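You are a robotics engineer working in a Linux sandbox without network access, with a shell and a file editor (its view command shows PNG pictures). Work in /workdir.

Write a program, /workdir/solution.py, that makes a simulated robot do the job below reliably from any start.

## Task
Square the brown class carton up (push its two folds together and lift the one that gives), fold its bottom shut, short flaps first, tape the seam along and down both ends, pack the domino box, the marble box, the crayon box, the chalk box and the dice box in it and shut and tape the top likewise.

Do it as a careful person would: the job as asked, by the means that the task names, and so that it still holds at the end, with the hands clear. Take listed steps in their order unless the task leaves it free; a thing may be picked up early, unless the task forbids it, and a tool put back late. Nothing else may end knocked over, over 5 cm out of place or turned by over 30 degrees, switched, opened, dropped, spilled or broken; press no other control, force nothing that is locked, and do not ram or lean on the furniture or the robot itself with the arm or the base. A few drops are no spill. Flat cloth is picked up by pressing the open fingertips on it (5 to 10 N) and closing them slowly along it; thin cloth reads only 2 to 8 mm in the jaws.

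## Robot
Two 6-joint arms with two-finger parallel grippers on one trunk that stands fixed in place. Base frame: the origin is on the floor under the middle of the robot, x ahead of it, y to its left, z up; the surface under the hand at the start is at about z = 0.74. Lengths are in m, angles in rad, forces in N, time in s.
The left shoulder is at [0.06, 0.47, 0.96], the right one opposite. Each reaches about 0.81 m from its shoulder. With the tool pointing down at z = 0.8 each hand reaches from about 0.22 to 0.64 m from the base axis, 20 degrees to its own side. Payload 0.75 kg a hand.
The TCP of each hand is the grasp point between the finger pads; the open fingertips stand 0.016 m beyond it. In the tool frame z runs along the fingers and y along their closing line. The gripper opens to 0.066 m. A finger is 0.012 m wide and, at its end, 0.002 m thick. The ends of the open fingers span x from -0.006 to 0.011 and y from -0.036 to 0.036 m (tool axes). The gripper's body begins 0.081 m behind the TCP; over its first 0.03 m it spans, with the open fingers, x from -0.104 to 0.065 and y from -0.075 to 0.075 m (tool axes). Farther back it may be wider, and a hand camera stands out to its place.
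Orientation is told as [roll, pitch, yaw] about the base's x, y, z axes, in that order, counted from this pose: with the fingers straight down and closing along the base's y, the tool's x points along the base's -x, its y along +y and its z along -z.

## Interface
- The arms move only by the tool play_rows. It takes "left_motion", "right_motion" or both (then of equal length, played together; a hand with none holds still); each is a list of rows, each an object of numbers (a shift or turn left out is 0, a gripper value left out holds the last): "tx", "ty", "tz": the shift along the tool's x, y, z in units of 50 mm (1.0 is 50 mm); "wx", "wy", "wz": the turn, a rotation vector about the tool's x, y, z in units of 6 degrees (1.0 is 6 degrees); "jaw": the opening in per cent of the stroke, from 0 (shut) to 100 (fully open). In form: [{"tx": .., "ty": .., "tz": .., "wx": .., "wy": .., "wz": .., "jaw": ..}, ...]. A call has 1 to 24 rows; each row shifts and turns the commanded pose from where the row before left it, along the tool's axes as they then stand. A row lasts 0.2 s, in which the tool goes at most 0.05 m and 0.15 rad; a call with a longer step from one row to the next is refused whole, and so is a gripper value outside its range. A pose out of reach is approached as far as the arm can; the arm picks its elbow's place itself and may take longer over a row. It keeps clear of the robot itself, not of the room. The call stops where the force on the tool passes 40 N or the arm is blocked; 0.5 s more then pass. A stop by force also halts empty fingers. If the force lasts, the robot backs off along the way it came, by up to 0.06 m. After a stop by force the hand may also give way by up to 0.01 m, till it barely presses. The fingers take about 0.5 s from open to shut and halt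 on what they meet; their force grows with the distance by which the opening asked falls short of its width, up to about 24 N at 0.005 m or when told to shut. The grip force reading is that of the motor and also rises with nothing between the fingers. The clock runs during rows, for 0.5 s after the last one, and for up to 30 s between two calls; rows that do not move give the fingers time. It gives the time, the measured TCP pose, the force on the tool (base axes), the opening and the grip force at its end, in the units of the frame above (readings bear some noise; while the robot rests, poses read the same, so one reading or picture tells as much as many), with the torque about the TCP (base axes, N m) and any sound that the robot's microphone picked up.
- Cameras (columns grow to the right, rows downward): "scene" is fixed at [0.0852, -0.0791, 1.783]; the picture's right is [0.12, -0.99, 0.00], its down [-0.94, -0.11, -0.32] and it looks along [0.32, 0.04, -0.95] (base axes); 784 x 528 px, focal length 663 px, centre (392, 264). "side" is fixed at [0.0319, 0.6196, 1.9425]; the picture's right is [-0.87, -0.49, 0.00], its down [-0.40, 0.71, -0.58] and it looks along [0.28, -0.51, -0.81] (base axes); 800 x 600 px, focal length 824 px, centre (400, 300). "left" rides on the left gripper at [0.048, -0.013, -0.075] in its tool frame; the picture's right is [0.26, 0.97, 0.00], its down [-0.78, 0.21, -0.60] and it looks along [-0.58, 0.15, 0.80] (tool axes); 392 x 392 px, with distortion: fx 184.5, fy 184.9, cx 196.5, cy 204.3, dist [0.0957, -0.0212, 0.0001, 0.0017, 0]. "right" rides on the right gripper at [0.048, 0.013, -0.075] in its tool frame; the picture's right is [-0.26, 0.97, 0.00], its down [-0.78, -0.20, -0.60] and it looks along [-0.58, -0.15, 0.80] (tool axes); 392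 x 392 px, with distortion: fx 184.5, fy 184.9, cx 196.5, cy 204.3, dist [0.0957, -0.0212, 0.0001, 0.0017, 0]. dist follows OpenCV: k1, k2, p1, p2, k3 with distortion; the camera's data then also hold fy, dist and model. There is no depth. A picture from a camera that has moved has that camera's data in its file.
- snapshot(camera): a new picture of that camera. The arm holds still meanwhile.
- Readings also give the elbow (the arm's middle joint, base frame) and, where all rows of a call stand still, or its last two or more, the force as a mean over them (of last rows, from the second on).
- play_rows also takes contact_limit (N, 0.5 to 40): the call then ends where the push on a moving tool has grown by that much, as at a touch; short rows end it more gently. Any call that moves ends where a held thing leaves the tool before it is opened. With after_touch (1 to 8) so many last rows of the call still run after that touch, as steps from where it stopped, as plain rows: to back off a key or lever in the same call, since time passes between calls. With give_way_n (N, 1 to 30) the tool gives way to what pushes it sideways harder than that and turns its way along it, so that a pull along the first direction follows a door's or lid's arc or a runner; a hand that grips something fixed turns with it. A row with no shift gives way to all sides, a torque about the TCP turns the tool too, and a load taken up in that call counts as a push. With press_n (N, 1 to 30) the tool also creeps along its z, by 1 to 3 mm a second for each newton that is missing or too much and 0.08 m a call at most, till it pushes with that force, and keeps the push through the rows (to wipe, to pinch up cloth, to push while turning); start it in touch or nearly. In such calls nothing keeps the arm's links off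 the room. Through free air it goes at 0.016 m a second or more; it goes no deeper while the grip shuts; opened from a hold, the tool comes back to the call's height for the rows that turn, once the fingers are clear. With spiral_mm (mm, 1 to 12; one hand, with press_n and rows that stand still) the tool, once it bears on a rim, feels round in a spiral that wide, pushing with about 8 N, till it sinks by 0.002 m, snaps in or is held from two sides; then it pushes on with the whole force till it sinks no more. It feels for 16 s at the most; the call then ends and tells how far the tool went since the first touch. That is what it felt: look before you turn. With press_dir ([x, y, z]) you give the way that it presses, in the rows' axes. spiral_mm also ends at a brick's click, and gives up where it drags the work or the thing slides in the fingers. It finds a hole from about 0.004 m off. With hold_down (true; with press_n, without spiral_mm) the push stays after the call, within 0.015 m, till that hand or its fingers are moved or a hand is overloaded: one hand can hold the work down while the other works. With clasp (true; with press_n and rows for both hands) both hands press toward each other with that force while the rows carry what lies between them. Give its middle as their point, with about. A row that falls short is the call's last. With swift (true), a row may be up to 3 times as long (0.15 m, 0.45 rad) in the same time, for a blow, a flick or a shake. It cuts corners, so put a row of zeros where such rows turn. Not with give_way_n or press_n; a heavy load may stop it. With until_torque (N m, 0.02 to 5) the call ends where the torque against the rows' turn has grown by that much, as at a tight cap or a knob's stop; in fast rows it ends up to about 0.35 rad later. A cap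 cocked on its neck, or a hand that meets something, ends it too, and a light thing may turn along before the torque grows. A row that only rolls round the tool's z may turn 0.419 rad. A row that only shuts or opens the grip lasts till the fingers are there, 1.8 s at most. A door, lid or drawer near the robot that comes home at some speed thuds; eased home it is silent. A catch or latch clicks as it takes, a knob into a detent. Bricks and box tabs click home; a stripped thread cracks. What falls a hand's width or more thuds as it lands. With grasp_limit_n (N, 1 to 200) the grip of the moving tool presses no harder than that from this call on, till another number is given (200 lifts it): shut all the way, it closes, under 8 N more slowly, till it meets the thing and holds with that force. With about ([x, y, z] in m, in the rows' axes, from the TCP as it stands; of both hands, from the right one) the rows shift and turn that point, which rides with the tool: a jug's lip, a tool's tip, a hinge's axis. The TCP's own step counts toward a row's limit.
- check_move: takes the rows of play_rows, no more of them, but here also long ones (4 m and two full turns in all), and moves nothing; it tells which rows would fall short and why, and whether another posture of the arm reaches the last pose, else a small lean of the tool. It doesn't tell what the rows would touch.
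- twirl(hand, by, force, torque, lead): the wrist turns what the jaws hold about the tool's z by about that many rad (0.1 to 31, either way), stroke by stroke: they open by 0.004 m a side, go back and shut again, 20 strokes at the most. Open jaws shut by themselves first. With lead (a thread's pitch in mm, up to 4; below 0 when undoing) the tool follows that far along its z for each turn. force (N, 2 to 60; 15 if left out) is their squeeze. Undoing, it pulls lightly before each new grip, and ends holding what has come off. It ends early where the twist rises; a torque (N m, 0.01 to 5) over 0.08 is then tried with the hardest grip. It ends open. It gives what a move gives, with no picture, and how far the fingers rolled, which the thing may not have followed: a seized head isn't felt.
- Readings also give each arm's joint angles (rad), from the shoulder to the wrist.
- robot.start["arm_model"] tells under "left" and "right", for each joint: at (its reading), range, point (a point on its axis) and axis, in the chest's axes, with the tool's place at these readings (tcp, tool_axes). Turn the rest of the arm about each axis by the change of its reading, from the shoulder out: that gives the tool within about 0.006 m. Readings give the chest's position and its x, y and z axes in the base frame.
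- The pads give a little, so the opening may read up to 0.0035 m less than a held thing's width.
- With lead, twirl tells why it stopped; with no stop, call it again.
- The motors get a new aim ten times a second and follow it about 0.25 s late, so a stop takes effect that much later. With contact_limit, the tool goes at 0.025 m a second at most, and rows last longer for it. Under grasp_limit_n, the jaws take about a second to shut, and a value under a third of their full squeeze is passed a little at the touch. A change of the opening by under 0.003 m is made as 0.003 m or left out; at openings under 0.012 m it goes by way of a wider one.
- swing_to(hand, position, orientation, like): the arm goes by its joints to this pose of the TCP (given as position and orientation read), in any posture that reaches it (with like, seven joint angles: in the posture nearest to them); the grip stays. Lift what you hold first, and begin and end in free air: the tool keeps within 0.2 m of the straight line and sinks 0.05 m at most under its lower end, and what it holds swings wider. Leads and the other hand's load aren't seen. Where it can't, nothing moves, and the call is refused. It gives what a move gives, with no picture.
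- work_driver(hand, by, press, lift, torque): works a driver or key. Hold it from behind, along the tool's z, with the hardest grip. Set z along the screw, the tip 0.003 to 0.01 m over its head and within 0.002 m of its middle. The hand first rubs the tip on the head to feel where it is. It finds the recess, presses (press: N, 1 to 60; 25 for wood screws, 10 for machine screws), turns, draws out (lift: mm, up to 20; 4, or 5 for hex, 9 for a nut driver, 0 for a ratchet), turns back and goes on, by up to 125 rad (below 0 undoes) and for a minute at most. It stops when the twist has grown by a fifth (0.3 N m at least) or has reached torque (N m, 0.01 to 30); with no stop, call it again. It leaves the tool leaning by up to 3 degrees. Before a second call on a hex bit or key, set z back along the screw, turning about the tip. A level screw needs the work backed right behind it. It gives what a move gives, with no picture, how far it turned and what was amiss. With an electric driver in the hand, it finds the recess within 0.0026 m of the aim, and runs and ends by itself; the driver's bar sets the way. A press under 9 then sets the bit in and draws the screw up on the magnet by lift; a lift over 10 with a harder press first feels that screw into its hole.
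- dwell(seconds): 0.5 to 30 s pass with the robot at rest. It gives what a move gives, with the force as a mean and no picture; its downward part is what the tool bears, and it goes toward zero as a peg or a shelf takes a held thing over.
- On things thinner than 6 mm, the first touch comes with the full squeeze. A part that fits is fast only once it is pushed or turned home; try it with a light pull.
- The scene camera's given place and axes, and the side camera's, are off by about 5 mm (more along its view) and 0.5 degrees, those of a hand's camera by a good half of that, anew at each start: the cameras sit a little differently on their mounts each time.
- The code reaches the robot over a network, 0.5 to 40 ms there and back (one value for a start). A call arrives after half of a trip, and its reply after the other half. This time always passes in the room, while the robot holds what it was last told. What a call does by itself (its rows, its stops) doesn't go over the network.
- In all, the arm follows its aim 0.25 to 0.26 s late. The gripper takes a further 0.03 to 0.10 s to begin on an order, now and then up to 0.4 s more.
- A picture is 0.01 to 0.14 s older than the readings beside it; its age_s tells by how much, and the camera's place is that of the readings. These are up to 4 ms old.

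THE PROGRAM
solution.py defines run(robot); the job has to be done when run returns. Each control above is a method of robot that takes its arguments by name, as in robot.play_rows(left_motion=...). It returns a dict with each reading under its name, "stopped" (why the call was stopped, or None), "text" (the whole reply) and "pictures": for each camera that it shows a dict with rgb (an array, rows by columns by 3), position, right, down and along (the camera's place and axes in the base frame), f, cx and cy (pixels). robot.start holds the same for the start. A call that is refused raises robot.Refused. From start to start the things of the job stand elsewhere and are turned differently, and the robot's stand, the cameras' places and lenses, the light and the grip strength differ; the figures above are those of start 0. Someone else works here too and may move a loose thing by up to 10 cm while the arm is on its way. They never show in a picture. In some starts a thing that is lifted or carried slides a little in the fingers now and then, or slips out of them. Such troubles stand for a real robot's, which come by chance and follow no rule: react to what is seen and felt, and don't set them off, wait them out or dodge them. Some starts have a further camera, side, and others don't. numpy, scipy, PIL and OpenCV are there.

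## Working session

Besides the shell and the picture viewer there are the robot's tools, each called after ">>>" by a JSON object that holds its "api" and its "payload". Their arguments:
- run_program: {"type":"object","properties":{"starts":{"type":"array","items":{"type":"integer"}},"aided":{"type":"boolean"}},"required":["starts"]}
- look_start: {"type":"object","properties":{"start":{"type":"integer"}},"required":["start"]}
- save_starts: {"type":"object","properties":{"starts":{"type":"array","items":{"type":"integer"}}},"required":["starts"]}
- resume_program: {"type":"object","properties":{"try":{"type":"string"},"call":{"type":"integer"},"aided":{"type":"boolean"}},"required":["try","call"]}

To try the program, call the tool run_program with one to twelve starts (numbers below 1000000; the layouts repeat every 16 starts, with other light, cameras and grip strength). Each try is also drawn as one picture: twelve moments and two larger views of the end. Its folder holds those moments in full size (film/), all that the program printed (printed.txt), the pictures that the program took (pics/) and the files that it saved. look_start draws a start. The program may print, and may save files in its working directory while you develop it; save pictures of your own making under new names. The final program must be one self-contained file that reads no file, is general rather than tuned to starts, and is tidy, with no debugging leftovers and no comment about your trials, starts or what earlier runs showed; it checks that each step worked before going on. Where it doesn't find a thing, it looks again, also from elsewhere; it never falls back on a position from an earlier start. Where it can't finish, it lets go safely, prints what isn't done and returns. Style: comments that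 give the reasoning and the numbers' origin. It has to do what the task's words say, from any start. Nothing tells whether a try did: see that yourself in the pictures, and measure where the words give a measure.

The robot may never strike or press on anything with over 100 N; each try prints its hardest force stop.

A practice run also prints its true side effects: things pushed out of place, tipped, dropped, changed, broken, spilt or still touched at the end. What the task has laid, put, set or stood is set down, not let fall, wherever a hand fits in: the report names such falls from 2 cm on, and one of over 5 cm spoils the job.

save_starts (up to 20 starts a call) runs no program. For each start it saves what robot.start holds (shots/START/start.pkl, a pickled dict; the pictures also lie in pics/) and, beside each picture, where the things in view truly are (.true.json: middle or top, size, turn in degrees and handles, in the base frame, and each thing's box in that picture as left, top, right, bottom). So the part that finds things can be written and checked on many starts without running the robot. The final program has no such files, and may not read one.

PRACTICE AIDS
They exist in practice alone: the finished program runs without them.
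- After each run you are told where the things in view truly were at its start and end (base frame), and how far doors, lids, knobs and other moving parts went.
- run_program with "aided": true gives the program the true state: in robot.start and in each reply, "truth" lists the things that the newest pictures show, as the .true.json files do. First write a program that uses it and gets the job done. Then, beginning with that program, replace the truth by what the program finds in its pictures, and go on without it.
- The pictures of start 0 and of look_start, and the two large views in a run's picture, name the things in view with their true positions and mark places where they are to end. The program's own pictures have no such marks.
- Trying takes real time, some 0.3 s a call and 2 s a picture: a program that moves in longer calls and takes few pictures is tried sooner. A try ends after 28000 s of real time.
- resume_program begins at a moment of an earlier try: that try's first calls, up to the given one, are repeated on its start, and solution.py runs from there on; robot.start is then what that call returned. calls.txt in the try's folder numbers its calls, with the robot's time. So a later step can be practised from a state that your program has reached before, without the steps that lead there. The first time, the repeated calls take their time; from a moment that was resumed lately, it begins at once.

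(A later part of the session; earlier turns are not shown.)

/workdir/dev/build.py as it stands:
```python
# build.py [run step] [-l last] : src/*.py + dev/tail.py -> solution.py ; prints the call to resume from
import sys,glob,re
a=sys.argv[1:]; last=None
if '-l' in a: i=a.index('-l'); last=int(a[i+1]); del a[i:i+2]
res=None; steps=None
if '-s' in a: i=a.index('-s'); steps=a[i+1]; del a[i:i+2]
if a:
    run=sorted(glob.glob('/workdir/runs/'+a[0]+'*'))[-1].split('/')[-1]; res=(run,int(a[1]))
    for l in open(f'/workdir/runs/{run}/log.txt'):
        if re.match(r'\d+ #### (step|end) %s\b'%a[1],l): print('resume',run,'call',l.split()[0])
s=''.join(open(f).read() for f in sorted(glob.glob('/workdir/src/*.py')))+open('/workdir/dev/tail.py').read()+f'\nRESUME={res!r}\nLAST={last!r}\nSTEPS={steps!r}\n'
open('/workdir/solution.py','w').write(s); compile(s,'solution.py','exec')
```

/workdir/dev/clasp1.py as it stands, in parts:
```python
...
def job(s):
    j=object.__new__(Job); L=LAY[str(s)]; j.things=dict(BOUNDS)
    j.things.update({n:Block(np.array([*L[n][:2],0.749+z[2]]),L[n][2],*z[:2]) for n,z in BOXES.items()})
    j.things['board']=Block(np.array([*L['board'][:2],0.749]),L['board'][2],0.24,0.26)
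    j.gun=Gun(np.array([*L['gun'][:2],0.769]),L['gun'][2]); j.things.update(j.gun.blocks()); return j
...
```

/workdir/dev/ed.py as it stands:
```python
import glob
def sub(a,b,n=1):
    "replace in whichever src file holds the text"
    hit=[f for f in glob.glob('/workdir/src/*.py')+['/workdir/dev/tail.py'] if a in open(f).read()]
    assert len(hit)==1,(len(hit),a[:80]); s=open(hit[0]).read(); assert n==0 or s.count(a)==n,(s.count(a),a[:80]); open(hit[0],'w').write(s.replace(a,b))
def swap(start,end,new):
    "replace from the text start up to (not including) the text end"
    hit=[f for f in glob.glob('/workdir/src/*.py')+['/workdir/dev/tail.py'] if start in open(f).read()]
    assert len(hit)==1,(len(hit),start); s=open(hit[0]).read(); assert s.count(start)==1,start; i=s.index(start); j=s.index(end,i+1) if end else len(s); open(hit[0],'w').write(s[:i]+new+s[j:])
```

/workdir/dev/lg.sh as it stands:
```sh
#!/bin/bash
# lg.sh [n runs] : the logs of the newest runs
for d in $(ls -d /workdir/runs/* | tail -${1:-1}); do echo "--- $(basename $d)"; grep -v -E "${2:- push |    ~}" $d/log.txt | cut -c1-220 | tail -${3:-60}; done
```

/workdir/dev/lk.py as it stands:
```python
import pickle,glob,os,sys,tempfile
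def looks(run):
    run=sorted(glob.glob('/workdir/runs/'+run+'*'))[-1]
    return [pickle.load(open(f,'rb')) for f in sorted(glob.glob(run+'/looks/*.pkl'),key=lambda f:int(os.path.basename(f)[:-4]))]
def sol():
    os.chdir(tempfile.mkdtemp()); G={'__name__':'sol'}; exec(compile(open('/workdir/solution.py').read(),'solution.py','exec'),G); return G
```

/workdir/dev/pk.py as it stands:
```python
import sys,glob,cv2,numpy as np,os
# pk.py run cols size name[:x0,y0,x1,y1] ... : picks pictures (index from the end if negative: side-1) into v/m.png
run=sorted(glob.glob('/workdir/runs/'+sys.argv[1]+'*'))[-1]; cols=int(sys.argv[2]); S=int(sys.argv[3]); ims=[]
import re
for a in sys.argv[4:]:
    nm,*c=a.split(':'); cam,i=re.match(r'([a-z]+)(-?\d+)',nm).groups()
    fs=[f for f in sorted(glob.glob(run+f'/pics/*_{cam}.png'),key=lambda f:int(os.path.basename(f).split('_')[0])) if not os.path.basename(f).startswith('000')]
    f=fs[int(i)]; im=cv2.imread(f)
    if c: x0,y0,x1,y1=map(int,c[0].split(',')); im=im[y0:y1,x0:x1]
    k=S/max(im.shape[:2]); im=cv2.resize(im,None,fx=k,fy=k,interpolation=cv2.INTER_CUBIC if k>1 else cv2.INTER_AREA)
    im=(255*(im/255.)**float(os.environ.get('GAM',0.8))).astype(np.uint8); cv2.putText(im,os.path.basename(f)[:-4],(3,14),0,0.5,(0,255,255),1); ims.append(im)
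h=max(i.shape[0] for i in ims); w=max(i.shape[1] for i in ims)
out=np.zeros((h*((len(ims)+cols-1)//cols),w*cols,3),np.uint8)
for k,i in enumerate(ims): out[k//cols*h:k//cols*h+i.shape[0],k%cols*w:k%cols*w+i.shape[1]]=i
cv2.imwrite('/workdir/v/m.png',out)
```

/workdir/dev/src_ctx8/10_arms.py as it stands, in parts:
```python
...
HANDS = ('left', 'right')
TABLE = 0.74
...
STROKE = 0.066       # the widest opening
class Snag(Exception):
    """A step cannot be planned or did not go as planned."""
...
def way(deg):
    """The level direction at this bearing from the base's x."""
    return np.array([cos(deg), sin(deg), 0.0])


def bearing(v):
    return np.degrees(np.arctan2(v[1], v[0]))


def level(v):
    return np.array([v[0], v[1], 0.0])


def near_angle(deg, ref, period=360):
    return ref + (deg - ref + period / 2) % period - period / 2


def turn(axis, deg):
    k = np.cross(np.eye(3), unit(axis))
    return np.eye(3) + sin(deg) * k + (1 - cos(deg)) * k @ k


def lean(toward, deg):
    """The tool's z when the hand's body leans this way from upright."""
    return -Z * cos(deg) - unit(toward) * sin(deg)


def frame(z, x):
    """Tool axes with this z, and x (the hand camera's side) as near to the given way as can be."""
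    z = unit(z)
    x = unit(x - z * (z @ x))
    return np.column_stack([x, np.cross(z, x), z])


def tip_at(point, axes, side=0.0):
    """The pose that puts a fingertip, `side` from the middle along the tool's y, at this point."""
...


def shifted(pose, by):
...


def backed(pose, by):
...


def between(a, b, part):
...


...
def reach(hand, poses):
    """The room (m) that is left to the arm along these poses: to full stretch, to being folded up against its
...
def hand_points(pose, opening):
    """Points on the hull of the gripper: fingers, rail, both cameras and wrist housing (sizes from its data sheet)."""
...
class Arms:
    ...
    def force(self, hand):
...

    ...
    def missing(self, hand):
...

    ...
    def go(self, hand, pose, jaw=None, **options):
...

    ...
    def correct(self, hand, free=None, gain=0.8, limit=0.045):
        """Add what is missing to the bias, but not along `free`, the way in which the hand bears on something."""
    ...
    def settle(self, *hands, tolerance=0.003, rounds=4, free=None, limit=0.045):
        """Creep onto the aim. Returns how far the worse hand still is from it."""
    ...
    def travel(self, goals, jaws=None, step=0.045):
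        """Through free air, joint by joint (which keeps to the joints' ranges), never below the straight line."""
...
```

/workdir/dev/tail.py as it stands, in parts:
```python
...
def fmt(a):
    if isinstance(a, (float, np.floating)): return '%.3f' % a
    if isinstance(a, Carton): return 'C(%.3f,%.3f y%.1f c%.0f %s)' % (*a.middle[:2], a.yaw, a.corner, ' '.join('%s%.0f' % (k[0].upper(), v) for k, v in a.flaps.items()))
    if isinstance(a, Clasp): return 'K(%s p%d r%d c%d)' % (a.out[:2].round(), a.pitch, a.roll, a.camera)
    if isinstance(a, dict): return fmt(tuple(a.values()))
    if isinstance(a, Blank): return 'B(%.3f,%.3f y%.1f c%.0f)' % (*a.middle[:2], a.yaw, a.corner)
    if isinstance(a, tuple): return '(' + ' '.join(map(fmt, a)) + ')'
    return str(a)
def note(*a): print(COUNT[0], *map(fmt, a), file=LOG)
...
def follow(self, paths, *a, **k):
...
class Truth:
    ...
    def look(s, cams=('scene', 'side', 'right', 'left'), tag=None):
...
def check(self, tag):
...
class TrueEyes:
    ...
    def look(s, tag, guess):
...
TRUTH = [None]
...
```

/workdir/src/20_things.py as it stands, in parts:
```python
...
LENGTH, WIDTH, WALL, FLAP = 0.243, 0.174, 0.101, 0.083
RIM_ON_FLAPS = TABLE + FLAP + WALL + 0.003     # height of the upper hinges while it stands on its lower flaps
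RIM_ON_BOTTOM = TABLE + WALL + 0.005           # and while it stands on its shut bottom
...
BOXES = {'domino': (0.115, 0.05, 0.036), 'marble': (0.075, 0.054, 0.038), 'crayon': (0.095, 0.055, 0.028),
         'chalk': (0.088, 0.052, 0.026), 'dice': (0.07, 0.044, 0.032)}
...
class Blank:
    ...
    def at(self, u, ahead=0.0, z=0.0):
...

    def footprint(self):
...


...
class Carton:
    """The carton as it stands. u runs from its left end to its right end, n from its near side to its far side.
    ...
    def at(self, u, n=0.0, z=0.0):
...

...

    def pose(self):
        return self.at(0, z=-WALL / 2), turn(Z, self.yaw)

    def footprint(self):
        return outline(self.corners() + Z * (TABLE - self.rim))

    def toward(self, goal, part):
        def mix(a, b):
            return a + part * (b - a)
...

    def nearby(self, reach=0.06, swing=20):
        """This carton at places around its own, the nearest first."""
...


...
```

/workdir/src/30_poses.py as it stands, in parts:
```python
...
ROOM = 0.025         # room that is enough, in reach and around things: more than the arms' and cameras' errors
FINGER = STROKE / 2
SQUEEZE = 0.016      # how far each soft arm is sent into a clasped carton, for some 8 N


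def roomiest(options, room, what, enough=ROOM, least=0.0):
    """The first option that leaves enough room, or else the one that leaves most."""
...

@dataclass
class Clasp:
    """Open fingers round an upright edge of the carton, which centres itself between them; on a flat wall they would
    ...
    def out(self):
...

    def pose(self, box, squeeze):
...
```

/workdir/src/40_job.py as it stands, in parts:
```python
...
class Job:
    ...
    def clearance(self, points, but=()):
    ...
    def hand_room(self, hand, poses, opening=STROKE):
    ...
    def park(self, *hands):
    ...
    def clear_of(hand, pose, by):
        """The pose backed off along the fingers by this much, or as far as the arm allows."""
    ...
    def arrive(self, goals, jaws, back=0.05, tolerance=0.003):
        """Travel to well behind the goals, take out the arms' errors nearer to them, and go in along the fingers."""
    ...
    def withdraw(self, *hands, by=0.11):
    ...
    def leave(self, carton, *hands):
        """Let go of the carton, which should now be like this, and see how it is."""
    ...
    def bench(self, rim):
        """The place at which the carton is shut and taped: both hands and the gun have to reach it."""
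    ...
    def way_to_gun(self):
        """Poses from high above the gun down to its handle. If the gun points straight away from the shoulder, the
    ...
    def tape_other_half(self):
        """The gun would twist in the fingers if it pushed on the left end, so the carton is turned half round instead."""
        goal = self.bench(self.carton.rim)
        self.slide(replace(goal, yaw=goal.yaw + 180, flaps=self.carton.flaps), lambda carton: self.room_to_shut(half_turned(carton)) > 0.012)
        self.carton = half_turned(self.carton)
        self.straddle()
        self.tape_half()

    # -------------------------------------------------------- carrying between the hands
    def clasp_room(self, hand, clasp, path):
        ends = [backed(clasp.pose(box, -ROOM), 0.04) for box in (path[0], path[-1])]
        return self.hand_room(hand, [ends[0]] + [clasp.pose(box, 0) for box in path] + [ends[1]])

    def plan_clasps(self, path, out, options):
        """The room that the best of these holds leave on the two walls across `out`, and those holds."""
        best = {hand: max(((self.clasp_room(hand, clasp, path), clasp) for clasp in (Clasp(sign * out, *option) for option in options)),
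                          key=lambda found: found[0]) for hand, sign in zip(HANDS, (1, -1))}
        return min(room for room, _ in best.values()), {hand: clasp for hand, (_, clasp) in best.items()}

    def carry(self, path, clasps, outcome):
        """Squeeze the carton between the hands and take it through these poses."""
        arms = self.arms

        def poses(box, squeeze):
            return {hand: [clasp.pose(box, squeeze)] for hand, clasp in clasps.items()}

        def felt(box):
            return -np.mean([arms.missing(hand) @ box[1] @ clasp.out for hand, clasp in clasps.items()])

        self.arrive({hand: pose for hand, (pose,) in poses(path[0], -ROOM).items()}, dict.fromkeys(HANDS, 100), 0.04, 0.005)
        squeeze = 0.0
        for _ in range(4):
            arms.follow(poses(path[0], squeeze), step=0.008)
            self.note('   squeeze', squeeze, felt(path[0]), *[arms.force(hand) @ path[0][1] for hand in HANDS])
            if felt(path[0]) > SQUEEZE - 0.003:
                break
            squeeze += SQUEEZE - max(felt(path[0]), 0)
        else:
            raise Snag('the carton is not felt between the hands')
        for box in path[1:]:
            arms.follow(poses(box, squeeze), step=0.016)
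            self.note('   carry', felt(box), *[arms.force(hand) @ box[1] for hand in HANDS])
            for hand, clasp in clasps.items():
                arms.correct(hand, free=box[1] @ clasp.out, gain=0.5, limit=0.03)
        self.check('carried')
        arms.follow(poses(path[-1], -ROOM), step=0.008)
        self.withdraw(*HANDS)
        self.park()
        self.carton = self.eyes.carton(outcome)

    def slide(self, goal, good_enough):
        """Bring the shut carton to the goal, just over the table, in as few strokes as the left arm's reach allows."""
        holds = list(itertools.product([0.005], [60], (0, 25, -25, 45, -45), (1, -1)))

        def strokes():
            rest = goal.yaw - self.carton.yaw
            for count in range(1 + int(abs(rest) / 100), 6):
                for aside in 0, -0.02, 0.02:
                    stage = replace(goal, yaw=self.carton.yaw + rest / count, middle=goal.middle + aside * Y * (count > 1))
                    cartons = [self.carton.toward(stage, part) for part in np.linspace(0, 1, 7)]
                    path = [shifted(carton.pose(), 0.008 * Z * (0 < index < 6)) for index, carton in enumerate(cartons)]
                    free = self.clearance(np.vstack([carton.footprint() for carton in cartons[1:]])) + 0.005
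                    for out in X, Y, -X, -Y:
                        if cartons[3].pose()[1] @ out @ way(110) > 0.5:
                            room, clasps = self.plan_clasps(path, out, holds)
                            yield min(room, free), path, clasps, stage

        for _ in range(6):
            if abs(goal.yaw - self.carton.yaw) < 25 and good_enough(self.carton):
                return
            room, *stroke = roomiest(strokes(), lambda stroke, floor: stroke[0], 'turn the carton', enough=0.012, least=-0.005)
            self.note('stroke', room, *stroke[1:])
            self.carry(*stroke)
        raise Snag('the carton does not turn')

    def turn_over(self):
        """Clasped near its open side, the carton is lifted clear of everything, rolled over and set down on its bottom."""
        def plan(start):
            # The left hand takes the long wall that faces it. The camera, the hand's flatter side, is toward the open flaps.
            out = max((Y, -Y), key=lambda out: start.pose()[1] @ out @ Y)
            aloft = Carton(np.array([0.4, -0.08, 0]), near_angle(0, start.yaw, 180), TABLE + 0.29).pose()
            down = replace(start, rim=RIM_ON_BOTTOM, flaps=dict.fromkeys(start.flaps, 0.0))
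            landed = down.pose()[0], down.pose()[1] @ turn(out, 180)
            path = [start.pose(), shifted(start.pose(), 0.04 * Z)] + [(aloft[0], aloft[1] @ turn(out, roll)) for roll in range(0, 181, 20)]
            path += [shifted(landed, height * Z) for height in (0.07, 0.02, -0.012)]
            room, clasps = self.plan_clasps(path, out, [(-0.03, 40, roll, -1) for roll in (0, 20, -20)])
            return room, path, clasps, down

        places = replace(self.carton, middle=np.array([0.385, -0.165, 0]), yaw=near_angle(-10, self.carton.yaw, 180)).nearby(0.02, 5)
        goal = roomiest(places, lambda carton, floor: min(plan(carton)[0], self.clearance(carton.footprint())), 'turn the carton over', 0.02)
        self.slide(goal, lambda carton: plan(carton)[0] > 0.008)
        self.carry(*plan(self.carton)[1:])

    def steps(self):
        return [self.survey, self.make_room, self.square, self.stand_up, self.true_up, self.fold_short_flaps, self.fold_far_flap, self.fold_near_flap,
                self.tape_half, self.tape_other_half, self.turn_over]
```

```bash
cd /workdir; python3 - <<'E'
import sys; sys.path.insert(0,'dev')
from ed import *
swap('''    # -------------------------------------------------------- carrying between the hands''','    def steps(self):','''    # -------------------------------------------------------- carrying between the hands
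    def plan_clasps(self, path, edge, options):
        """The best holds for the left hand on this edge and the right hand on the opposite one, and the room they leave."""
        def room(clasp):
            ends = [backed(clasp.pose(box, -ROOM), 0.03) for box in (path[0], path[-1])]
            return self.hand_room(clasp.hand, [ends[0]] + [clasp.pose(box, 0) for box in path] + [ends[1]])

        clasps = [roomiest((Clasp(hand, edge * (sign, sign, 1), *option) for option in options), lambda clasp, floor: room(clasp),
                           'clasp the carton', least=-np.inf) for hand, sign in zip(HANDS, (1, -1))]
        return min(map(room, clasps)), clasps

    def carry(self, path, clasps, give, outcome):
        """Clasp the carton so that each soft arm gives way by `give` (about 2 mm a newton), and take it through these poses."""
        arms = self.arms

        def poses(box, squeeze):
            return {clasp.hand: clasp.pose(box, squeeze) for clasp in clasps}

        def move(box, squeeze, step):
            arms.follow({hand: [pose] for hand, pose in poses(box, squeeze).items()}, step=step)
            for clasp in clasps:
                arms.correct(clasp.hand, free=box[1] @ clasp.out, gain=0.6, limit=0.035)
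            lack = give + np.mean([arms.missing(clasp.hand) @ box[1] @ clasp.out for clasp in clasps])
            self.note('   carry', squeeze, lack, *[arms.force(hand) @ box[1] @ clasps[0].out for hand in HANDS], *[arms.missing(hand) for hand in HANDS])
            return lack

        self.arrive(poses(path[0], -ROOM), dict.fromkeys(HANDS, 100), 0.03, 0.005)
        squeeze = 0.0
        while (lack := move(path[0], squeeze, 0.008)) > 0.002:
            squeeze += min(lack, 0.01)
            if squeeze > give + 0.025:
                raise Snag('the carton is not felt between the hands')
        self.check('clasped')
        for box in path[1:]:
            squeeze = min(squeeze + 0.5 * move(box, squeeze, 0.016), give + 0.025)
        self.check('carried')
        move(path[-1], squeeze - give, 0.008)
        arms.follow({hand: [pose] for hand, pose in poses(path[-1], -ROOM).items()}, step=0.008)
        self.withdraw(*HANDS)
        self.park()
        self.carton = self.eyes.carton(outcome)

    def slide(self, goal, good_enough):
        """Slide the shut carton to the goal, in as few strokes as the left arm's reach allows."""
        holds = list(itertools.product((62, 70, 78), (-1, 1), (20, 0)))

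        def strokes():
            rest = goal.yaw - self.carton.yaw
            for count in range(1 + int(abs(rest) / 115), 6):
                for aside, bulge in (0, 0), (0, -0.02), (-0.02, -0.02), (0.02, 0), (-0.03, -0.04):
                    stage = replace(goal, yaw=self.carton.yaw + rest / count, middle=goal.middle + aside * Y * (count > 1))
                    cartons = [self.carton.toward(stage, part) for part in np.linspace(0, 1, 7)]
                    for carton in cartons[1:-1]:
                        carton.middle = carton.middle + bulge * Y
                    free = self.clearance(np.vstack([carton.footprint() for carton in cartons[1:]])) + 0.005
                    if free > 0:
                        path = [carton.pose() for carton in cartons]
                        room, clasps = self.plan_clasps(path, cartons[3].edge_toward(way(115), 0.012), holds)
                        yield min(room, free), path, clasps, stage

        for _ in range(6):
            if abs(goal.yaw - self.carton.yaw) < 25 and good_enough(self.carton):
                return
            room, path, clasps, stage = roomiest(strokes(), lambda stroke, floor: stroke[0], 'turn the carton', enough=0.01, least=-0.005)
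            self.note('stroke', room, *clasps, stage)
            self.carry(path, clasps, 0.007, stage)
        raise Snag('the carton does not turn')

    def turn_over(self):
        """The carton is lifted clear of everything, rolled over about the diagonal between the hands and set down."""
        def plan(start):
            edge = start.edge_toward(Y, -0.02)      # near the open side, which is to be the top
            diagonal = start.yaw + bearing(edge)
            aloft = Carton(np.array([0.39, -0.08, 0]), start.yaw + near_angle(95 - diagonal, 0), TABLE + 0.3).pose()
            down = replace(start, yaw=2 * diagonal - start.yaw, rim=RIM_ON_BOTTOM, flaps=dict.fromkeys(start.flaps, 0.0))
            landed = down.pose()[0], start.pose()[1] @ turn(level(edge), 180)
            rolls = [(aloft[0], aloft[1] @ turn(level(edge), -roll)) for roll in range(0, 181, 20)]
            raised = shifted(start.pose(), 0.04 * Z)
            path = [start.pose(), shifted(start.pose(), 0.015 * Z), raised, between(raised, rolls[0], 0.5), *rolls]
            path += [between(rolls[-1], shifted(landed, 0.1 * Z), 0.5)] + [shifted(landed, height * Z) for height in (0.07, 0.02, 0, -0.012)]
            return *self.plan_clasps(path, edge, [(35, 1)]), path, replace(down, yaw=near_angle(down.yaw, -45, 180))

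        places = replace(self.carton, middle=np.array([0.385, -0.165, 0]), yaw=near_angle(-120, self.carton.yaw, 180)).nearby(0.02, 5)
        goal = roomiest(places, lambda carton, floor: min(plan(carton)[0], self.clearance(carton.footprint())), 'turn the carton over', 0.02)
        self.slide(goal, lambda carton: plan(carton)[0] > 0.008)
        room, clasps, path, down = plan(self.carton)
        self.note('over', room)
        self.carry(path, clasps, 0.015, down)

''')
sub('''    def pose(self):
        return self.at(0, z=-WALL / 2), turn(Z, self.yaw)
''','''    def pose(self):
        return self.at(0, z=-WALL / 2), turn(Z, self.yaw)

    def edge_toward(self, direction, height):
        """The upright edge that lies most nearly this way, in the axes of the pose."""
        local = direction @ turn(Z, self.yaw)
        return np.array([np.copysign(LENGTH / 2, local[0]), np.copysign(WIDTH / 2, local[1]), height])
''')
sub("SQUEEZE = 0.016      # how far each soft arm is sent into a clasped carton, for some 8 N\n","")
sub("'K(%s p%d r%d c%d)' % (a.out[:2].round(), a.pitch, a.roll, a.camera)","'K(%s p%d g%d c%d)' % (a.out[:2].round(), a.pitch, a.give, a.camera)")
E
python3 dev/build.py 090 9;  cat > dev/clasp4.py <<'E'
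from clasp1 import *
import time
for s in map(int,sys.argv[1:]):
  for rim in (RIM_ON_FLAPS,RIM_ON_BOTTOM):
    j=job(s); out=[]; t=time.time()
    j.note=lambda *a: out.append('%.3f>%.0f(%.3f,%.3f)'%(a[1],a[-1].yaw,*a[-1].middle[:2]) if a[0]=='stroke' else fmt(a)) if a[0]!='bench' else None
    def carry(path,clasps,g,o): j.carton=o
    j.carry=carry; j.straddle=j.tape_half=lambda:None
    j.carton=replace(j.bench(rim),flaps={}); j.carton.middle=j.carton.middle+(0.02,0,0)
    try:
        j.tape_other_half()
        if rim==RIM_ON_FLAPS: out.append('|'); j.turn_over()
    except Snag as e: out.append(str(e))
    print(s,'%.1fs'%(time.time()-t),*out)
E
cd dev; python3 clasp4.py 12 10 5 0 9 14
```

```text
resume 090_start12 call 400
12 3.2s 0.037>23(0.395,-0.185) 0.029>83(0.395,-0.185) 0.024>143(0.395,-0.185) | 0.019>-120(0.385,-0.175) (over 0.011)
12 0.6s 0.015>18(0.375,-0.195) 0.031>78(0.375,-0.195) 0.018>138(0.375,-0.195)
10 2.1s 0.016>48(0.375,-0.165) 0.031>138(0.375,-0.165) | 0.034>-120(0.385,-0.165) (over 0.011)
10 0.5s 0.013>48(0.375,-0.165) 0.038>93(0.375,-0.165) 0.026>138(0.375,-0.165)
5 2.1s 0.014>48(0.375,-0.165) 0.011>138(0.375,-0.165) | 0.015>-120(0.385,-0.165) (over 0.011)
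5 0.5s 0.013>48(0.375,-0.165) 0.011>93(0.375,-0.165) 0.022>138(0.375,-0.165)
0 2.2s 0.016>48(0.375,-0.165) 0.031>138(0.375,-0.165) | 0.034>-120(0.385,-0.165) (over 0.011)
0 0.6s 0.013>48(0.375,-0.165) 0.038>93(0.375,-0.165) 0.026>138(0.375,-0.165)
9 2.2s 0.016>48(0.375,-0.165) 0.031>138(0.375,-0.165) | 0.034>-120(0.385,-0.165) (over 0.011)
9 0.5s 0.013>48(0.375,-0.165) 0.038>93(0.375,-0.165) 0.026>138(0.375,-0.165)
14 2.2s 0.016>48(0.375,-0.165) 0.031>138(0.375,-0.165) | 0.034>-120(0.385,-0.165) (over 0.011)
14 0.5s 0.013>48(0.375,-0.165) 0.038>93(0.375,-0.165) 0.026>138(0.375,-0.165)
```

>>> {"api": "resume_program", "payload": {"try": "090_start12", "call": 400, "aided": true}}

```text
start 12: the program ran to its end; ended at 923 s after 273 calls; force stops 0; side effects: none; picture: runs/091_start12/film.png
truly, at the start (base frame, m): domino box middle [0.512, 0.089, 0.767], turned 15.0 degrees; brown class carton inside top [0.352, -0.153, 0.828], turned -101.0 degrees; marble box middle [0.389, 0.036, 0.768], turned 8.0 degrees; crayon box middle [0.355, 0.203, 0.763], turned 10.0 degrees; chalk box middle [0.492, 0.187, 0.762], turned 17.0 degrees; dice box middle [0.375, 0.119, 0.765], turned 14.0 degrees; brown class carton left wall middle [0.402, -0.128, 0.749], turned to 2.0 degrees (shut 90.0, open 0.0); brown class carton left bottom flap middle [0.314, -0.11, 0.749], turned to 0.0 degrees (shut 90.0, open 0.0); brown class carton front bottom flap middle [0.304, -0.144, 0.742], turned to 0.0 degrees (shut 90.0, open 0.0); brown class carton left top flap middle [0.491, -0.145, 0.749], turned to 0.0 degrees (shut 90.0, open 0.0); brown class carton back wall middle [0.363, -0.329, 0.752], turned to 178.0 degrees (shut 90.0, open 0.0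); brown class carton front top flap middle [0.488, -0.18, 0.742], turned to 0.0 degrees (shut 90.0, open 0.0); brown class carton back bottom flap middle [0.27, -0.31, 0.752], turned to 0.0 degrees (shut 90.0, open 0.0); brown class carton back top flap middle [0.455, -0.347, 0.752], turned to 0.0 degrees (shut 90.0, open 0.0); brown class carton right wall middle [0.356, -0.363, 0.745], turned to 2.0 degrees (shut 90.0, open 0.0); brown class carton right bottom flap middle [0.267, -0.346, 0.745], turned to -0.0 degrees (shut 90.0, open 0.0)
truly, at the end (base frame, m): brown class carton middle [0.301, -0.215, 0.792], turned 122.0 degrees; domino box middle [0.512, 0.089, 0.767], turned 15.0 degrees; brown class carton inside top [0.375, -0.169, 0.749], turned 122.0 degrees; marble box middle [0.389, 0.036, 0.768], turned 7.0 degrees; crayon box middle [0.355, 0.203, 0.763], turned 10.0 degrees; chalk box middle [0.492, 0.187, 0.762], turned 17.0 degrees; dice box middle [0.375, 0.119, 0.765], turned 14.0 degrees
truly, parts that move: brown class carton left wall turns from 90 (shut) to 0 (open) degrees: 2 at the start, 2 to 90.2 on the way, 89.9 at the end; brown class carton left bottom flap turns from 90 (shut) to 0 (open) degrees: 0 at the start, 0 to 90 on the way, 89.8 at the end; brown class carton front bottom flap turns from 90 (shut) to 0 (open) degrees: 0 at the start, -11 to 90.3 on the way, 90.1 at the end; brown class carton left top flap turns from 90 (shut) to 0 (open) degrees: 0 at the start, -0.8 to 0 on the way, -0.5 at the end; brown class carton back wall turns from 90 (shut) to 0 (open) degrees: 178 at the start, 89.8 to 178 on the way, 90.1 at the end; brown class carton front top flap turns from 90 (shut) to 0 (open) degrees: 0 at the start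, -2.7 to 4.1 on the way, 1.3 at the end; brown class carton back bottom flap turns from 90 (shut) to 0 (open) degrees: 0 at the start, 0 to 90.3 on the way, 89 at the end; brown class carton back top flap turns from 90 (shut) to 0 (open) degrees: 0 at the start, 0 to 17.5 on the way, 3.7 at the end
```

```bash
cd /workdir; dev/lg.sh 1 "    ~|!! heard|   down|   dab|   top|   end" 130
```

```text
--- 091_start12
400 #### step 9 tape_other_half t=582
400 bench C(0.395,-0.185 y-37.0 c90 L0 R0 N0 F0) 0.030
400 stroke 0.023 K([-1.  1.] p62 g20 c-1) K([ 1. -1.] p62 g20 c-1) C(0.395,-0.185 y21.9 c90 L90 R90 N90 F90)
405    carry 0.000 0.004 5.009 -1.921 [-0.002 -0.002  0.003] [-0.002  0.004  0.   ]
406    carry 0.004 0.001 9.762 -3.480 [-0.003 -0.003  0.002] [-0.005  0.01  -0.   ]
407 == clasped t=592 C(0.421,-0.170 y-38.7 c90 L90 R90 N90 F90) rim 0.927 l miss [-3 -3  2] F [-4  9  1] w 0.0658 r miss [-5 10  0] F [ 0 -4  0] w 0.0661
408    carry 0.004 0.001 7.640 -3.693 [ 0.003 -0.001  0.004] [-0.005  0.008 -0.001]
409    carry 0.005 -0.000 6.773 -2.290 [ 0.005 -0.001  0.002] [-0.005  0.01  -0.002]
410    carry 0.004 -0.001 6.217 -1.672 [ 0.006 -0.002  0.   ] [-0.006  0.008 -0.002]
411    carry 0.004 -0.000 5.661 -1.226 [ 0.003 -0.001 -0.   ] [-0.008  0.008 -0.   ]
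412    carry 0.004 -0.001 4.410 -0.635 [ 0.001 -0.004  0.   ] [-0.011  0.009  0.   ]
413    carry 0.003 -0.003 4.495 -0.766 [ 0.005 -0.001  0.   ] [-0.013  0.01   0.   ]
414 == carried t=599 C(0.403,-0.183 y15.7 c89 L90 R90 N90 F90) rim 0.932 l miss [ 5 -1  0] F [-4  4  0] w 0.0661 r miss [-13  10   0] F [ 0 -2  1] w 0.0661
415    carry -0.005 0.004 -2.157 2.876 [-0.001 -0.     0.009] [-0.007 -0.004  0.002]
426 eyes carton C(0.406,-0.175 y18.7 c89 L90 R90 N90 F90)
426 stroke 0.028 K([1. 1.] p62 g20 c-1) K([-1. -1.] p62 g0 c-1) C(0.395,-0.185 y80.8 c90 L90 R90 N90 F90)
432    carry 0.000 0.006 1.274 -1.350 [-0.002  0.001  0.   ] [0.003 0.    0.005]
433    carry 0.006 0.005 0.914 -3.220 [-0.003 -0.001  0.   ] [0.    0.002 0.002]
434    carry 0.011 0.000 2.689 -3.992 [-0.008 -0.006  0.   ] [0.001 0.004 0.002]
435 == clasped t=629 C(0.413,-0.172 y18.0 c89 L90 R90 N90 F90) rim 0.927 l miss [-8 -6  0] F [-3  5  0] w 0.0661 r miss [1 4 2] F [-4 -2 -2] w 0.0661
436    carry 0.011 -0.000 -0.953 -2.769 [-0.008 -0.009  0.014] [ 0.003  0.002 -0.   ]
437    carry 0.011 0.001 -1.353 -2.749 [-0.006 -0.009  0.009] [ 0.001  0.003 -0.001]
438    carry 0.011 0.001 -1.642 -2.493 [-0.006 -0.01   0.004] [ 0.     0.002 -0.001]
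439    carry 0.012 -0.001 -1.612 -2.707 [-0.004 -0.011  0.003] [-0.001  0.005  0.   ]
440    carry 0.011 -0.002 -1.283 -2.492 [-0.   -0.01  0.  ] [-0.003  0.009 -0.   ]
441    carry 0.010 -0.004 -1.202 -3.629 [ 0.004 -0.008 -0.003] [-0.005  0.012 -0.   ]
442 == carried t=636 C(0.407,-0.184 y-106.2 c90 L90 R90 N90 F90) rim 0.927 l miss [ 4 -8 -3] F [2 0 0] w 0.0661 r miss [-5 12  0] F [-1 -5 -1] w 0.0661
443    carry 0.001 0.003 -4.427 1.022 [ 0.011 -0.002 -0.001] [-0.001  0.001 -0.   ]
451 eyes carton C(0.404,-0.182 y-104.5 c90 Lnan R90 Nnan Fnan)
451 stroke 0.024 K([1. 1.] p62 g20 c-1) K([-1. -1.] p78 g20 c-1) C(0.395,-0.185 y143.0 c90 L90 R90 N90 F90)
455    carry 0.000 0.003 5.931 -3.612 [-0.002 -0.002  0.003] [-0.004  0.006 -0.001]
456    carry 0.003 0.003 5.291 -2.853 [-0.    -0.001  0.003] [-0.004  0.006 -0.001]
457    carry 0.006 0.002 9.321 -4.216 [ 0.001 -0.002  0.002] [-0.004  0.007 -0.   ]
458 == clasped t=657 C(0.407,-0.176 y-107.9 c90 L90 R90 N90 F90) rim 0.927 l miss [ 1 -2  2] F [-5  8  0] w 0.0661 r miss [-4  7  0] F [ 3 -3  2] w 0.0661
459    carry 0.006 0.005 -0.209 -2.647 [-0.014 -0.007  0.008] [0.001 0.008 0.001]
460    carry 0.008 0.000 2.369 -5.321 [-0.01  -0.006  0.006] [-0.007  0.017  0.001]
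461    carry 0.008 -0.008 5.125 -4.714 [0.018 0.01  0.003] [-0.012  0.02   0.001]
462    carry 0.004 -0.004 -0.375 -1.082 [0.009 0.    0.006] [-0.013  0.007  0.   ]
463    carry 0.002 -0.003 3.371 1.295 [ 0.01  0.   -0.01] [-0.01  -0.001 -0.001]
464    carry 0.001 -0.002 1.941 2.243 [ 0.009 -0.002 -0.005] [-0.009 -0.001  0.001]
465 == carried t=665 C(0.397,-0.177 y-42.7 c90 L90 R90 N90 F90) rim 0.927 l miss [ 9 -2 -5] F [-2  6  0] w 0.0661 r miss [-9 -1  1] F [-2 -2  0] w 0.0658
466    carry -0.007 0.004 0.100 0.800 [ 0.001 -0.002 -0.003] [-0.006 -0.007 -0.   ]
477 eyes carton C(0.398,-0.175 y-41.8 c90 L90 R90 N90 F90)
570    bite 0.017 0.024 [ 0.13  0.02 -0.01] [] [ 7.525  4.189 -2.7  ] 0.229
571    bite 0.017 0.027 [ 0.129  0.019 -0.01 ] ['rip'] [ 7.694  3.4   -2.1  ] 0.229
612 eyes carton C(0.398,-0.177 y-44.3 c90 L90 R90 N89 F90)
612 #### step 10 turn_over t=836
612 stroke 0.017 K([-1. -1.] p62 g20 c-1) K([1. 1.] p78 g20 c-1) C(0.385,-0.175 y-120.0 c90 L90 R90 N89 F90)
618    carry 0.000 -0.012 7.693 -10.188 [0.028 0.008 0.   ] [-0.009  0.01   0.013]
619 == clasped t=850 C(0.397,-0.190 y-44.2 c90 L90 R90 N89 F90) rim 0.927 l miss [28  8  0] F [-7  5  1] w 0.0661 r miss [-9 10 13] F [10  1 -1] w 0.0661
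620    carry 0.000 -0.011 3.545 -9.099 [0.029 0.006 0.007] [-0.01   0.009  0.008]
621    carry -0.006 -0.005 0.630 -6.783 [ 0.01  -0.011  0.008] [-0.008  0.003  0.002]
622    carry -0.008 -0.003 0.470 -5.677 [ 0.007 -0.011  0.004] [-0.006  0.004 -0.002]
623    carry -0.010 -0.002 1.749 -5.226 [ 0.003 -0.015  0.004] [-0.004  0.003 -0.001]
624    carry -0.011 0.005 -0.063 0.076 [ 0.006 -0.01  -0.004] [ 0.001 -0.007 -0.003]
625    carry -0.008 0.004 2.635 0.213 [ 0.003 -0.01  -0.016] [ 0.001 -0.005 -0.003]
626 == carried t=858 C(0.380,-0.168 y-118.1 c90 L90 R90 N89 F90) rim 0.927 l miss [  3 -10 -16] F [-2  2  0] w 0.0661 r miss [ 1 -5 -3] F [ 2  0 -1] w 0.0658
627    carry -0.013 0.006 0.447 0.086 [-0.001 -0.008 -0.01 ] [ 0.003 -0.006 -0.   ]
634 eyes carton C(0.379,-0.170 y-119.0 c90 Lnan R90 Nnan Fnan)
634 over 0.009
640    carry 0.000 0.012 3.562 -1.376 [-0.003 -0.003  0.003] [-0.003  0.004  0.001]
641    carry 0.010 0.008 8.870 -6.558 [-0.004 -0.005  0.003] [-0.004  0.009  0.001]
642    carry 0.018 0.000 14.892 -12.728 [-0.008 -0.011  0.003] [-0.007  0.018  0.001]
643 == clasped t=880 C(0.394,-0.168 y-127.5 c90 L90 R90 N89 Fnan) rim 0.927 l miss [ -8 -11   3] F [-5 14  5] w 0.0661 r miss [-7 18  1] F [  3 -12   5] w 0.0661
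644    carry 0.018 0.000 7.790 -9.484 [-0.006 -0.012  0.017] [-0.003  0.018  0.007]
645    carry 0.018 0.000 9.139 -10.755 [-0.003 -0.013  0.015] [0.001 0.018 0.004]
646    carry 0.018 -0.000 7.387 -9.930 [-0.005 -0.009 -0.007] [-0.001  0.022  0.005]
647    carry 0.018 -0.001 7.158 -10.763 [-0.005 -0.011 -0.007] [-0.003  0.022  0.005]
648    carry 0.018 0.001 6.772 -7.684 [-0.003 -0.012 -0.004] [-0.004  0.016 -0.002]
649    carry 0.018 0.003 9.109 -8.664 [ 0.009 -0.008 -0.012] [-0.004  0.015 -0.004]
650    carry 0.020 0.004 10.465 -9.827 [ 0.005 -0.008 -0.003] [-0.001  0.014 -0.01 ]
651    carry 0.021 0.003 10.210 -8.809 [ 0.004 -0.009 -0.002] [-0.001  0.014 -0.002]
652    carry 0.023 0.001 12.220 -11.182 [ 0.    -0.009 -0.003] [-0.003  0.019  0.   ]
653    carry 0.024 -0.001 11.492 -10.270 [ 0.005 -0.006 -0.001] [-0.007  0.025  0.003]
654    carry 0.023 -0.003 9.972 -10.015 [ 0.006 -0.006  0.013] [-0.007  0.029  0.014]
655    carry 0.021 -0.003 10.072 -10.633 [ 0.007 -0.003  0.007] [-0.011  0.032 -0.001]
656    carry 0.020 -0.004 10.187 -11.507 [ 0.001 -0.003  0.004] [-0.008  0.034 -0.003]
657    carry 0.018 -0.004 16.555 -13.986 [ 0.001 -0.01  -0.002] [ 0.002  0.028 -0.01 ]
658    carry 0.016 -0.003 17.613 -14.746 [ 0.    -0.01   0.001] [ 0.002  0.026 -0.005]
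659    carry 0.015 -0.001 12.541 -13.821 [ 0.001 -0.006 -0.007] [ 0.     0.027 -0.002]
660    carry 0.014 -0.000 13.596 -11.249 [ 0.002 -0.007 -0.   ] [-0.003  0.024 -0.005]
661    carry 0.014 0.003 8.373 -8.720 [ 0.003 -0.004 -0.004] [-0.001  0.019 -0.003]
662 == carried t=908 C(0.385,-0.174 y-55.9 c90 L-1 R-0 Nnan F4) rim 0.844 l miss [ 3 -4 -4] F [-4  8  2] w 0.0661 r miss [-1 19 -3] F [ 2 -8  5] w 0.0661
663    carry 0.001 0.015 -1.418 -0.286 [0.006 0.002 0.004] [0.009 0.002 0.002]
673 eyes carton C(0.374,-0.169 y-58.1 c90 L-1 R-0 N1 F4)
673 #### end 11
```

```bash
cd /workdir; sed -n '/^477 eyes/,/^612 eyes/p' runs/091_start12/log.txt | grep -v -E "    ~|heard: rip" | cut -c1-110 | head -70; python3 dev/pk.py 091 3 500 side-1 scene-1 scene-5
```

```text
477 eyes carton C(0.398,-0.175 y-41.8 c90 L90 R90 N90 F90)
502    dab 0.012 0 [0.018 0.    0.021] True
508    dab 0.060 -1 [ 0.068 -0.008  0.02 ] False
514    dab 0.060 1 [0.065 0.013 0.02 ] True
518   !! heard: snap, rip
519    dab 0.012 2 [0.012 0.012 0.02 ] True
525    dab 0.060 3 [0.066 0.028 0.019] True
530   !! heard: snap, rip
531    dab 0.012 4 [0.018 0.032 0.02 ] True
536    dab 0.060 5 [0.061 0.037 0.019] True
541   !! heard: snap, rip
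543    top -0.001 [-0.001  0.016  0.02 ] ['snap', 'rip', 'rip'] False [0.3 1.9 8.1]
544    top 0.008 [0.008 0.016 0.019] [] False [-0.1  2.4  8.3]
545    top 0.018 [0.018 0.016 0.019] ['rip'] False [0.3 2.1 8.7]
546    top 0.026 [0.026 0.017 0.019] [] False [0.2 1.4 7.5]
547    top 0.035 [0.035 0.016 0.019] ['rip'] False [-0.1  2.1  8.5]
548    top 0.045 [0.045 0.016 0.019] [] False [-1.1  1.1  8.6]
549    top 0.053 [0.053 0.017 0.019] [] False [-0.1  2.   8.6]
550    top 0.060 [0.06  0.016 0.019] ['rip'] False [0.2 2.1 7.3]
551    top 0.070 [0.07  0.016 0.019] [] False [-0.6  1.6  8. ]
552    top 0.078 [0.078 0.016 0.019] ['rip'] False [0.2 2.8 7.3]
553    top 0.086 [0.086 0.016 0.018] [] False [-0.8  1.3  6.6]
554    top 0.095 [0.095 0.015 0.019] ['rip'] False [-1.1 -0.1  5.4]
555    top 0.104 [0.104 0.015 0.019] [] False [-0.5  1.   5.3]
556    top 0.113 [0.113 0.015 0.019] ['rip'] False [-1.1  0.9  5.4]
557    top 0.121 [0.121 0.015 0.018] [] False [-1.5  0.5  5.3]
558    top 0.137 [0.137 0.01  0.014] [] False [ 0.6 -1.2 -2.7]
559    top 0.144 [0.144 0.006 0.008] [] True [ 0.1 -0.9 -3.4]
561   !! heard: snap
570    bite 0.017 0.024 [ 0.13  0.02 -0.01] [] [ 7.525  4.189 -2.7  ] 0.229
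571    bite 0.017 0.027 [ 0.129  0.019 -0.01 ] ['rip'] [ 7.694  3.4   -2.1  ] 0.229
575    down [ 0.124  0.017 -0.018] 0
576    down [ 0.124  0.018 -0.023] 1
577    down [ 0.124  0.017 -0.032] 0
578    end -0.032 [ 0.124  0.016 -0.032] 0 False [ 6.507  1.129 -5.3  ] 0.232
579    end -0.029 [ 0.123  0.016 -0.029] 0 False [ 4.683  0.167 -5.9  ] 0.235
580    end -0.024 [ 0.123  0.017 -0.024] 0 False [ 4.46  -0.033 -6.3  ] 0.235
581    end -0.021 [ 0.123  0.017 -0.021] 0 False [ 4.624  0.383 -5.9  ] 0.235
582    end -0.016 [ 0.123  0.017 -0.016] 1 False [ 4.236 -0.233 -6.3  ] 0.235
583    end -0.010 [ 0.123  0.018 -0.01 ] 1 False [ 4.37  -0.382 -6.6  ] 0.235
584    end -0.006 [ 0.123  0.018 -0.006] 1 False [ 4.377 -0.241 -6.1  ] 0.235
585    end 0.000 [0.123 0.018 0.   ] 1 False [ 2.565  0.284 -5.5  ] 0.235
586    end 0.004 [0.123 0.018 0.004] 2 False [ 3.578 -1.897 -5.3  ] 0.235
587    end 0.008 [0.122 0.018 0.008] 2 False [ 3.15  -0.669 -5.7  ] 0.235
588    end 0.012 [0.122 0.018 0.012] 2 False [ 3.581 -0.551 -7.1  ] 0.235
589    end 0.019 [0.123 0.019 0.019] 2 False [ 3.437 -1.889 -4.8  ] 0.235
590    end 0.029 [0.115 0.021 0.029] 3 True [ 1.938 -0.815 -3.9  ] 0.232
593   !! heard: snap
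612 eyes carton C(0.398,-0.177 y-44.3 c90 L90 R90 N89 F90)
```

View /workdir/runs/091_start12/film.png

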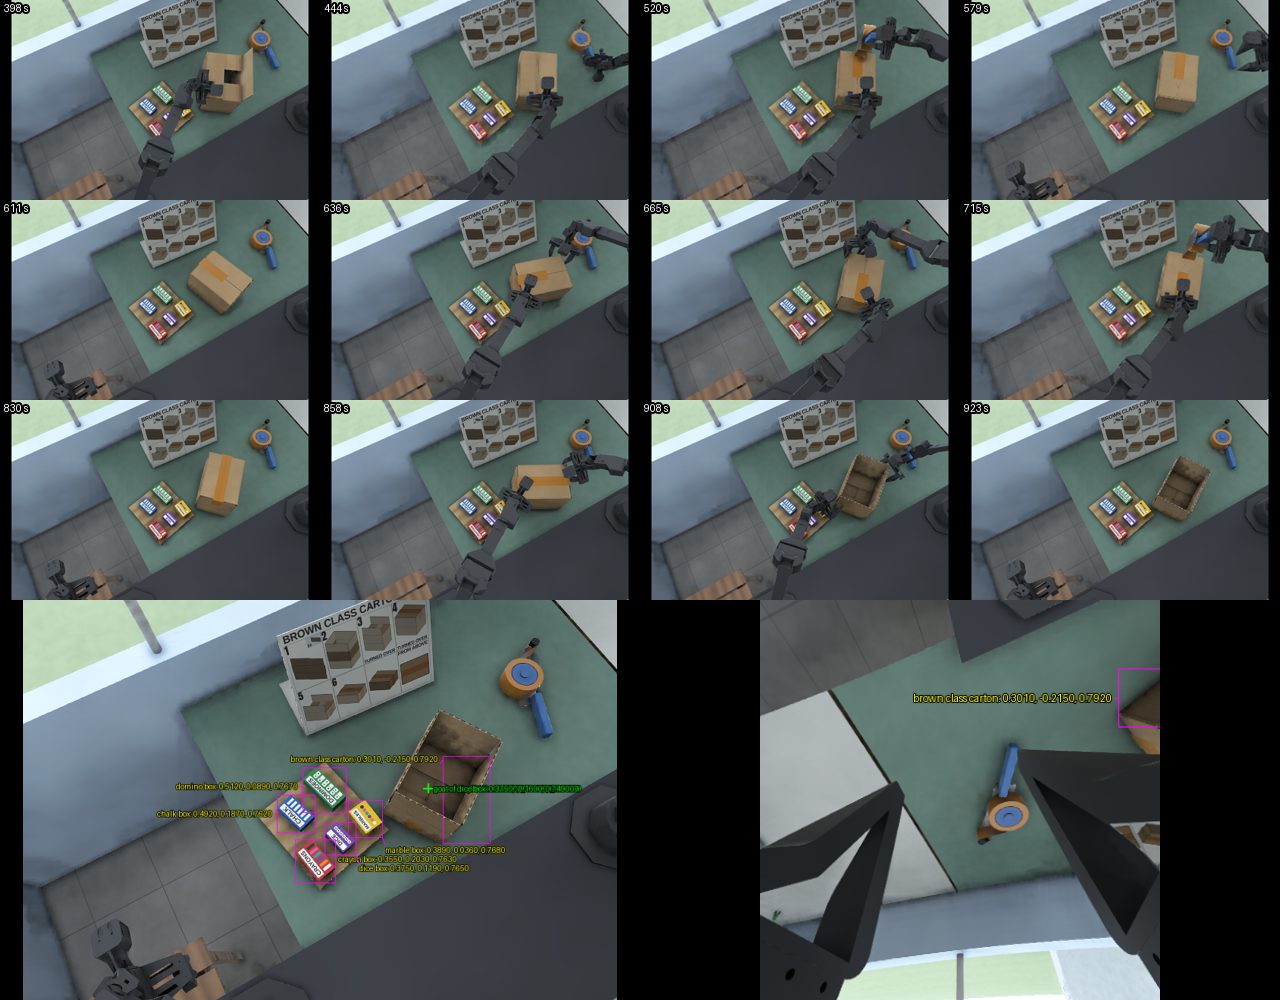

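```bash
cd /workdir; python3 - <<'E'
import sys; sys.path.insert(0,'dev')
from ed import *
sub("        squeeze = 0.0\n        while","        squeeze = -0.008\n        while")
sub("self.carry(path, clasps, 0.015, down)","self.carry(path, clasps, 0.013, down)")
sub('''@dataclass
class Clasp:''','''def box_grip(box, toward, pitch, camera, tilt=0):
    """Fingers across a box, their tips 19 mm under its top. The hand leans by `pitch` toward one end (1 or -1),
    which leaves the box level, and by `tilt` to the side. `camera` is 1 with the camera toward that end, or else -1."""
    along = toward * way(box.yaw)
    return tip_at(box.top - 0.019 * Z, turn(along, tilt) @ frame(lean(along, pitch), camera * along))


@dataclass
class Clasp:''')
open('dev/tail.py','a').write('''
def exp_hover(j):
    a = j.arms
    def shot(h, tag): TRUTH[0].look([h], tag=tag)
    shot('left', 'park'); shot('right', 'park')
    for n in BOXES:
        b = j.things[n]
        def room(o, floor):
            p = box_grip(b, *o); return min(reach('left', [p, shifted(p, 0.05 * Z), backed(p, 0.08)]), j.clearance(hand_points(p, STROKE), ['beyond', n, 'board']) + 0.012)
        o = roomiest(((t, p, c, k) for k in (0, 8, -8, 15, -15) for p in (15, 25, 35, 45) for c in (-1, 1) for t in (1, -1)), room, 'x', enough=0.018)
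        note(n, o, room(o, 0)); p = box_grip(b, *o)
        a.travel({'left': j.clear_of('left', p, 0.13)}); a.correct('left'); a.go('left', backed(p, 0.07)); a.settle('left', rounds=2); shot('left', n)
        if n in ('domino', 'dice'): a.go('left', backed(p, 0.035)); a.settle('left', rounds=2); shot('left', n)
        a.go('left', j.clear_of('left', p, 0.13))
    j.park('left'); path = j.way_to_gun()
    a.travel({'right': path[0]}, {'right': 100}); shot('right', 'gun'); a.follow({'right': path[1:-5]}); shot('right', 'gun'); a.follow({'right': path[-5:-2]}); a.correct('right'); a.go('right', shifted(path[-2], 0.012 * Z)); a.settle('right'); shot('right', 'gun')
    a.follow({'right': path[-3::-1]}); j.park()
''')
E
python3 dev/build.py -s "j.survey();exp_hover(j)"
```

```text
(no output)
```

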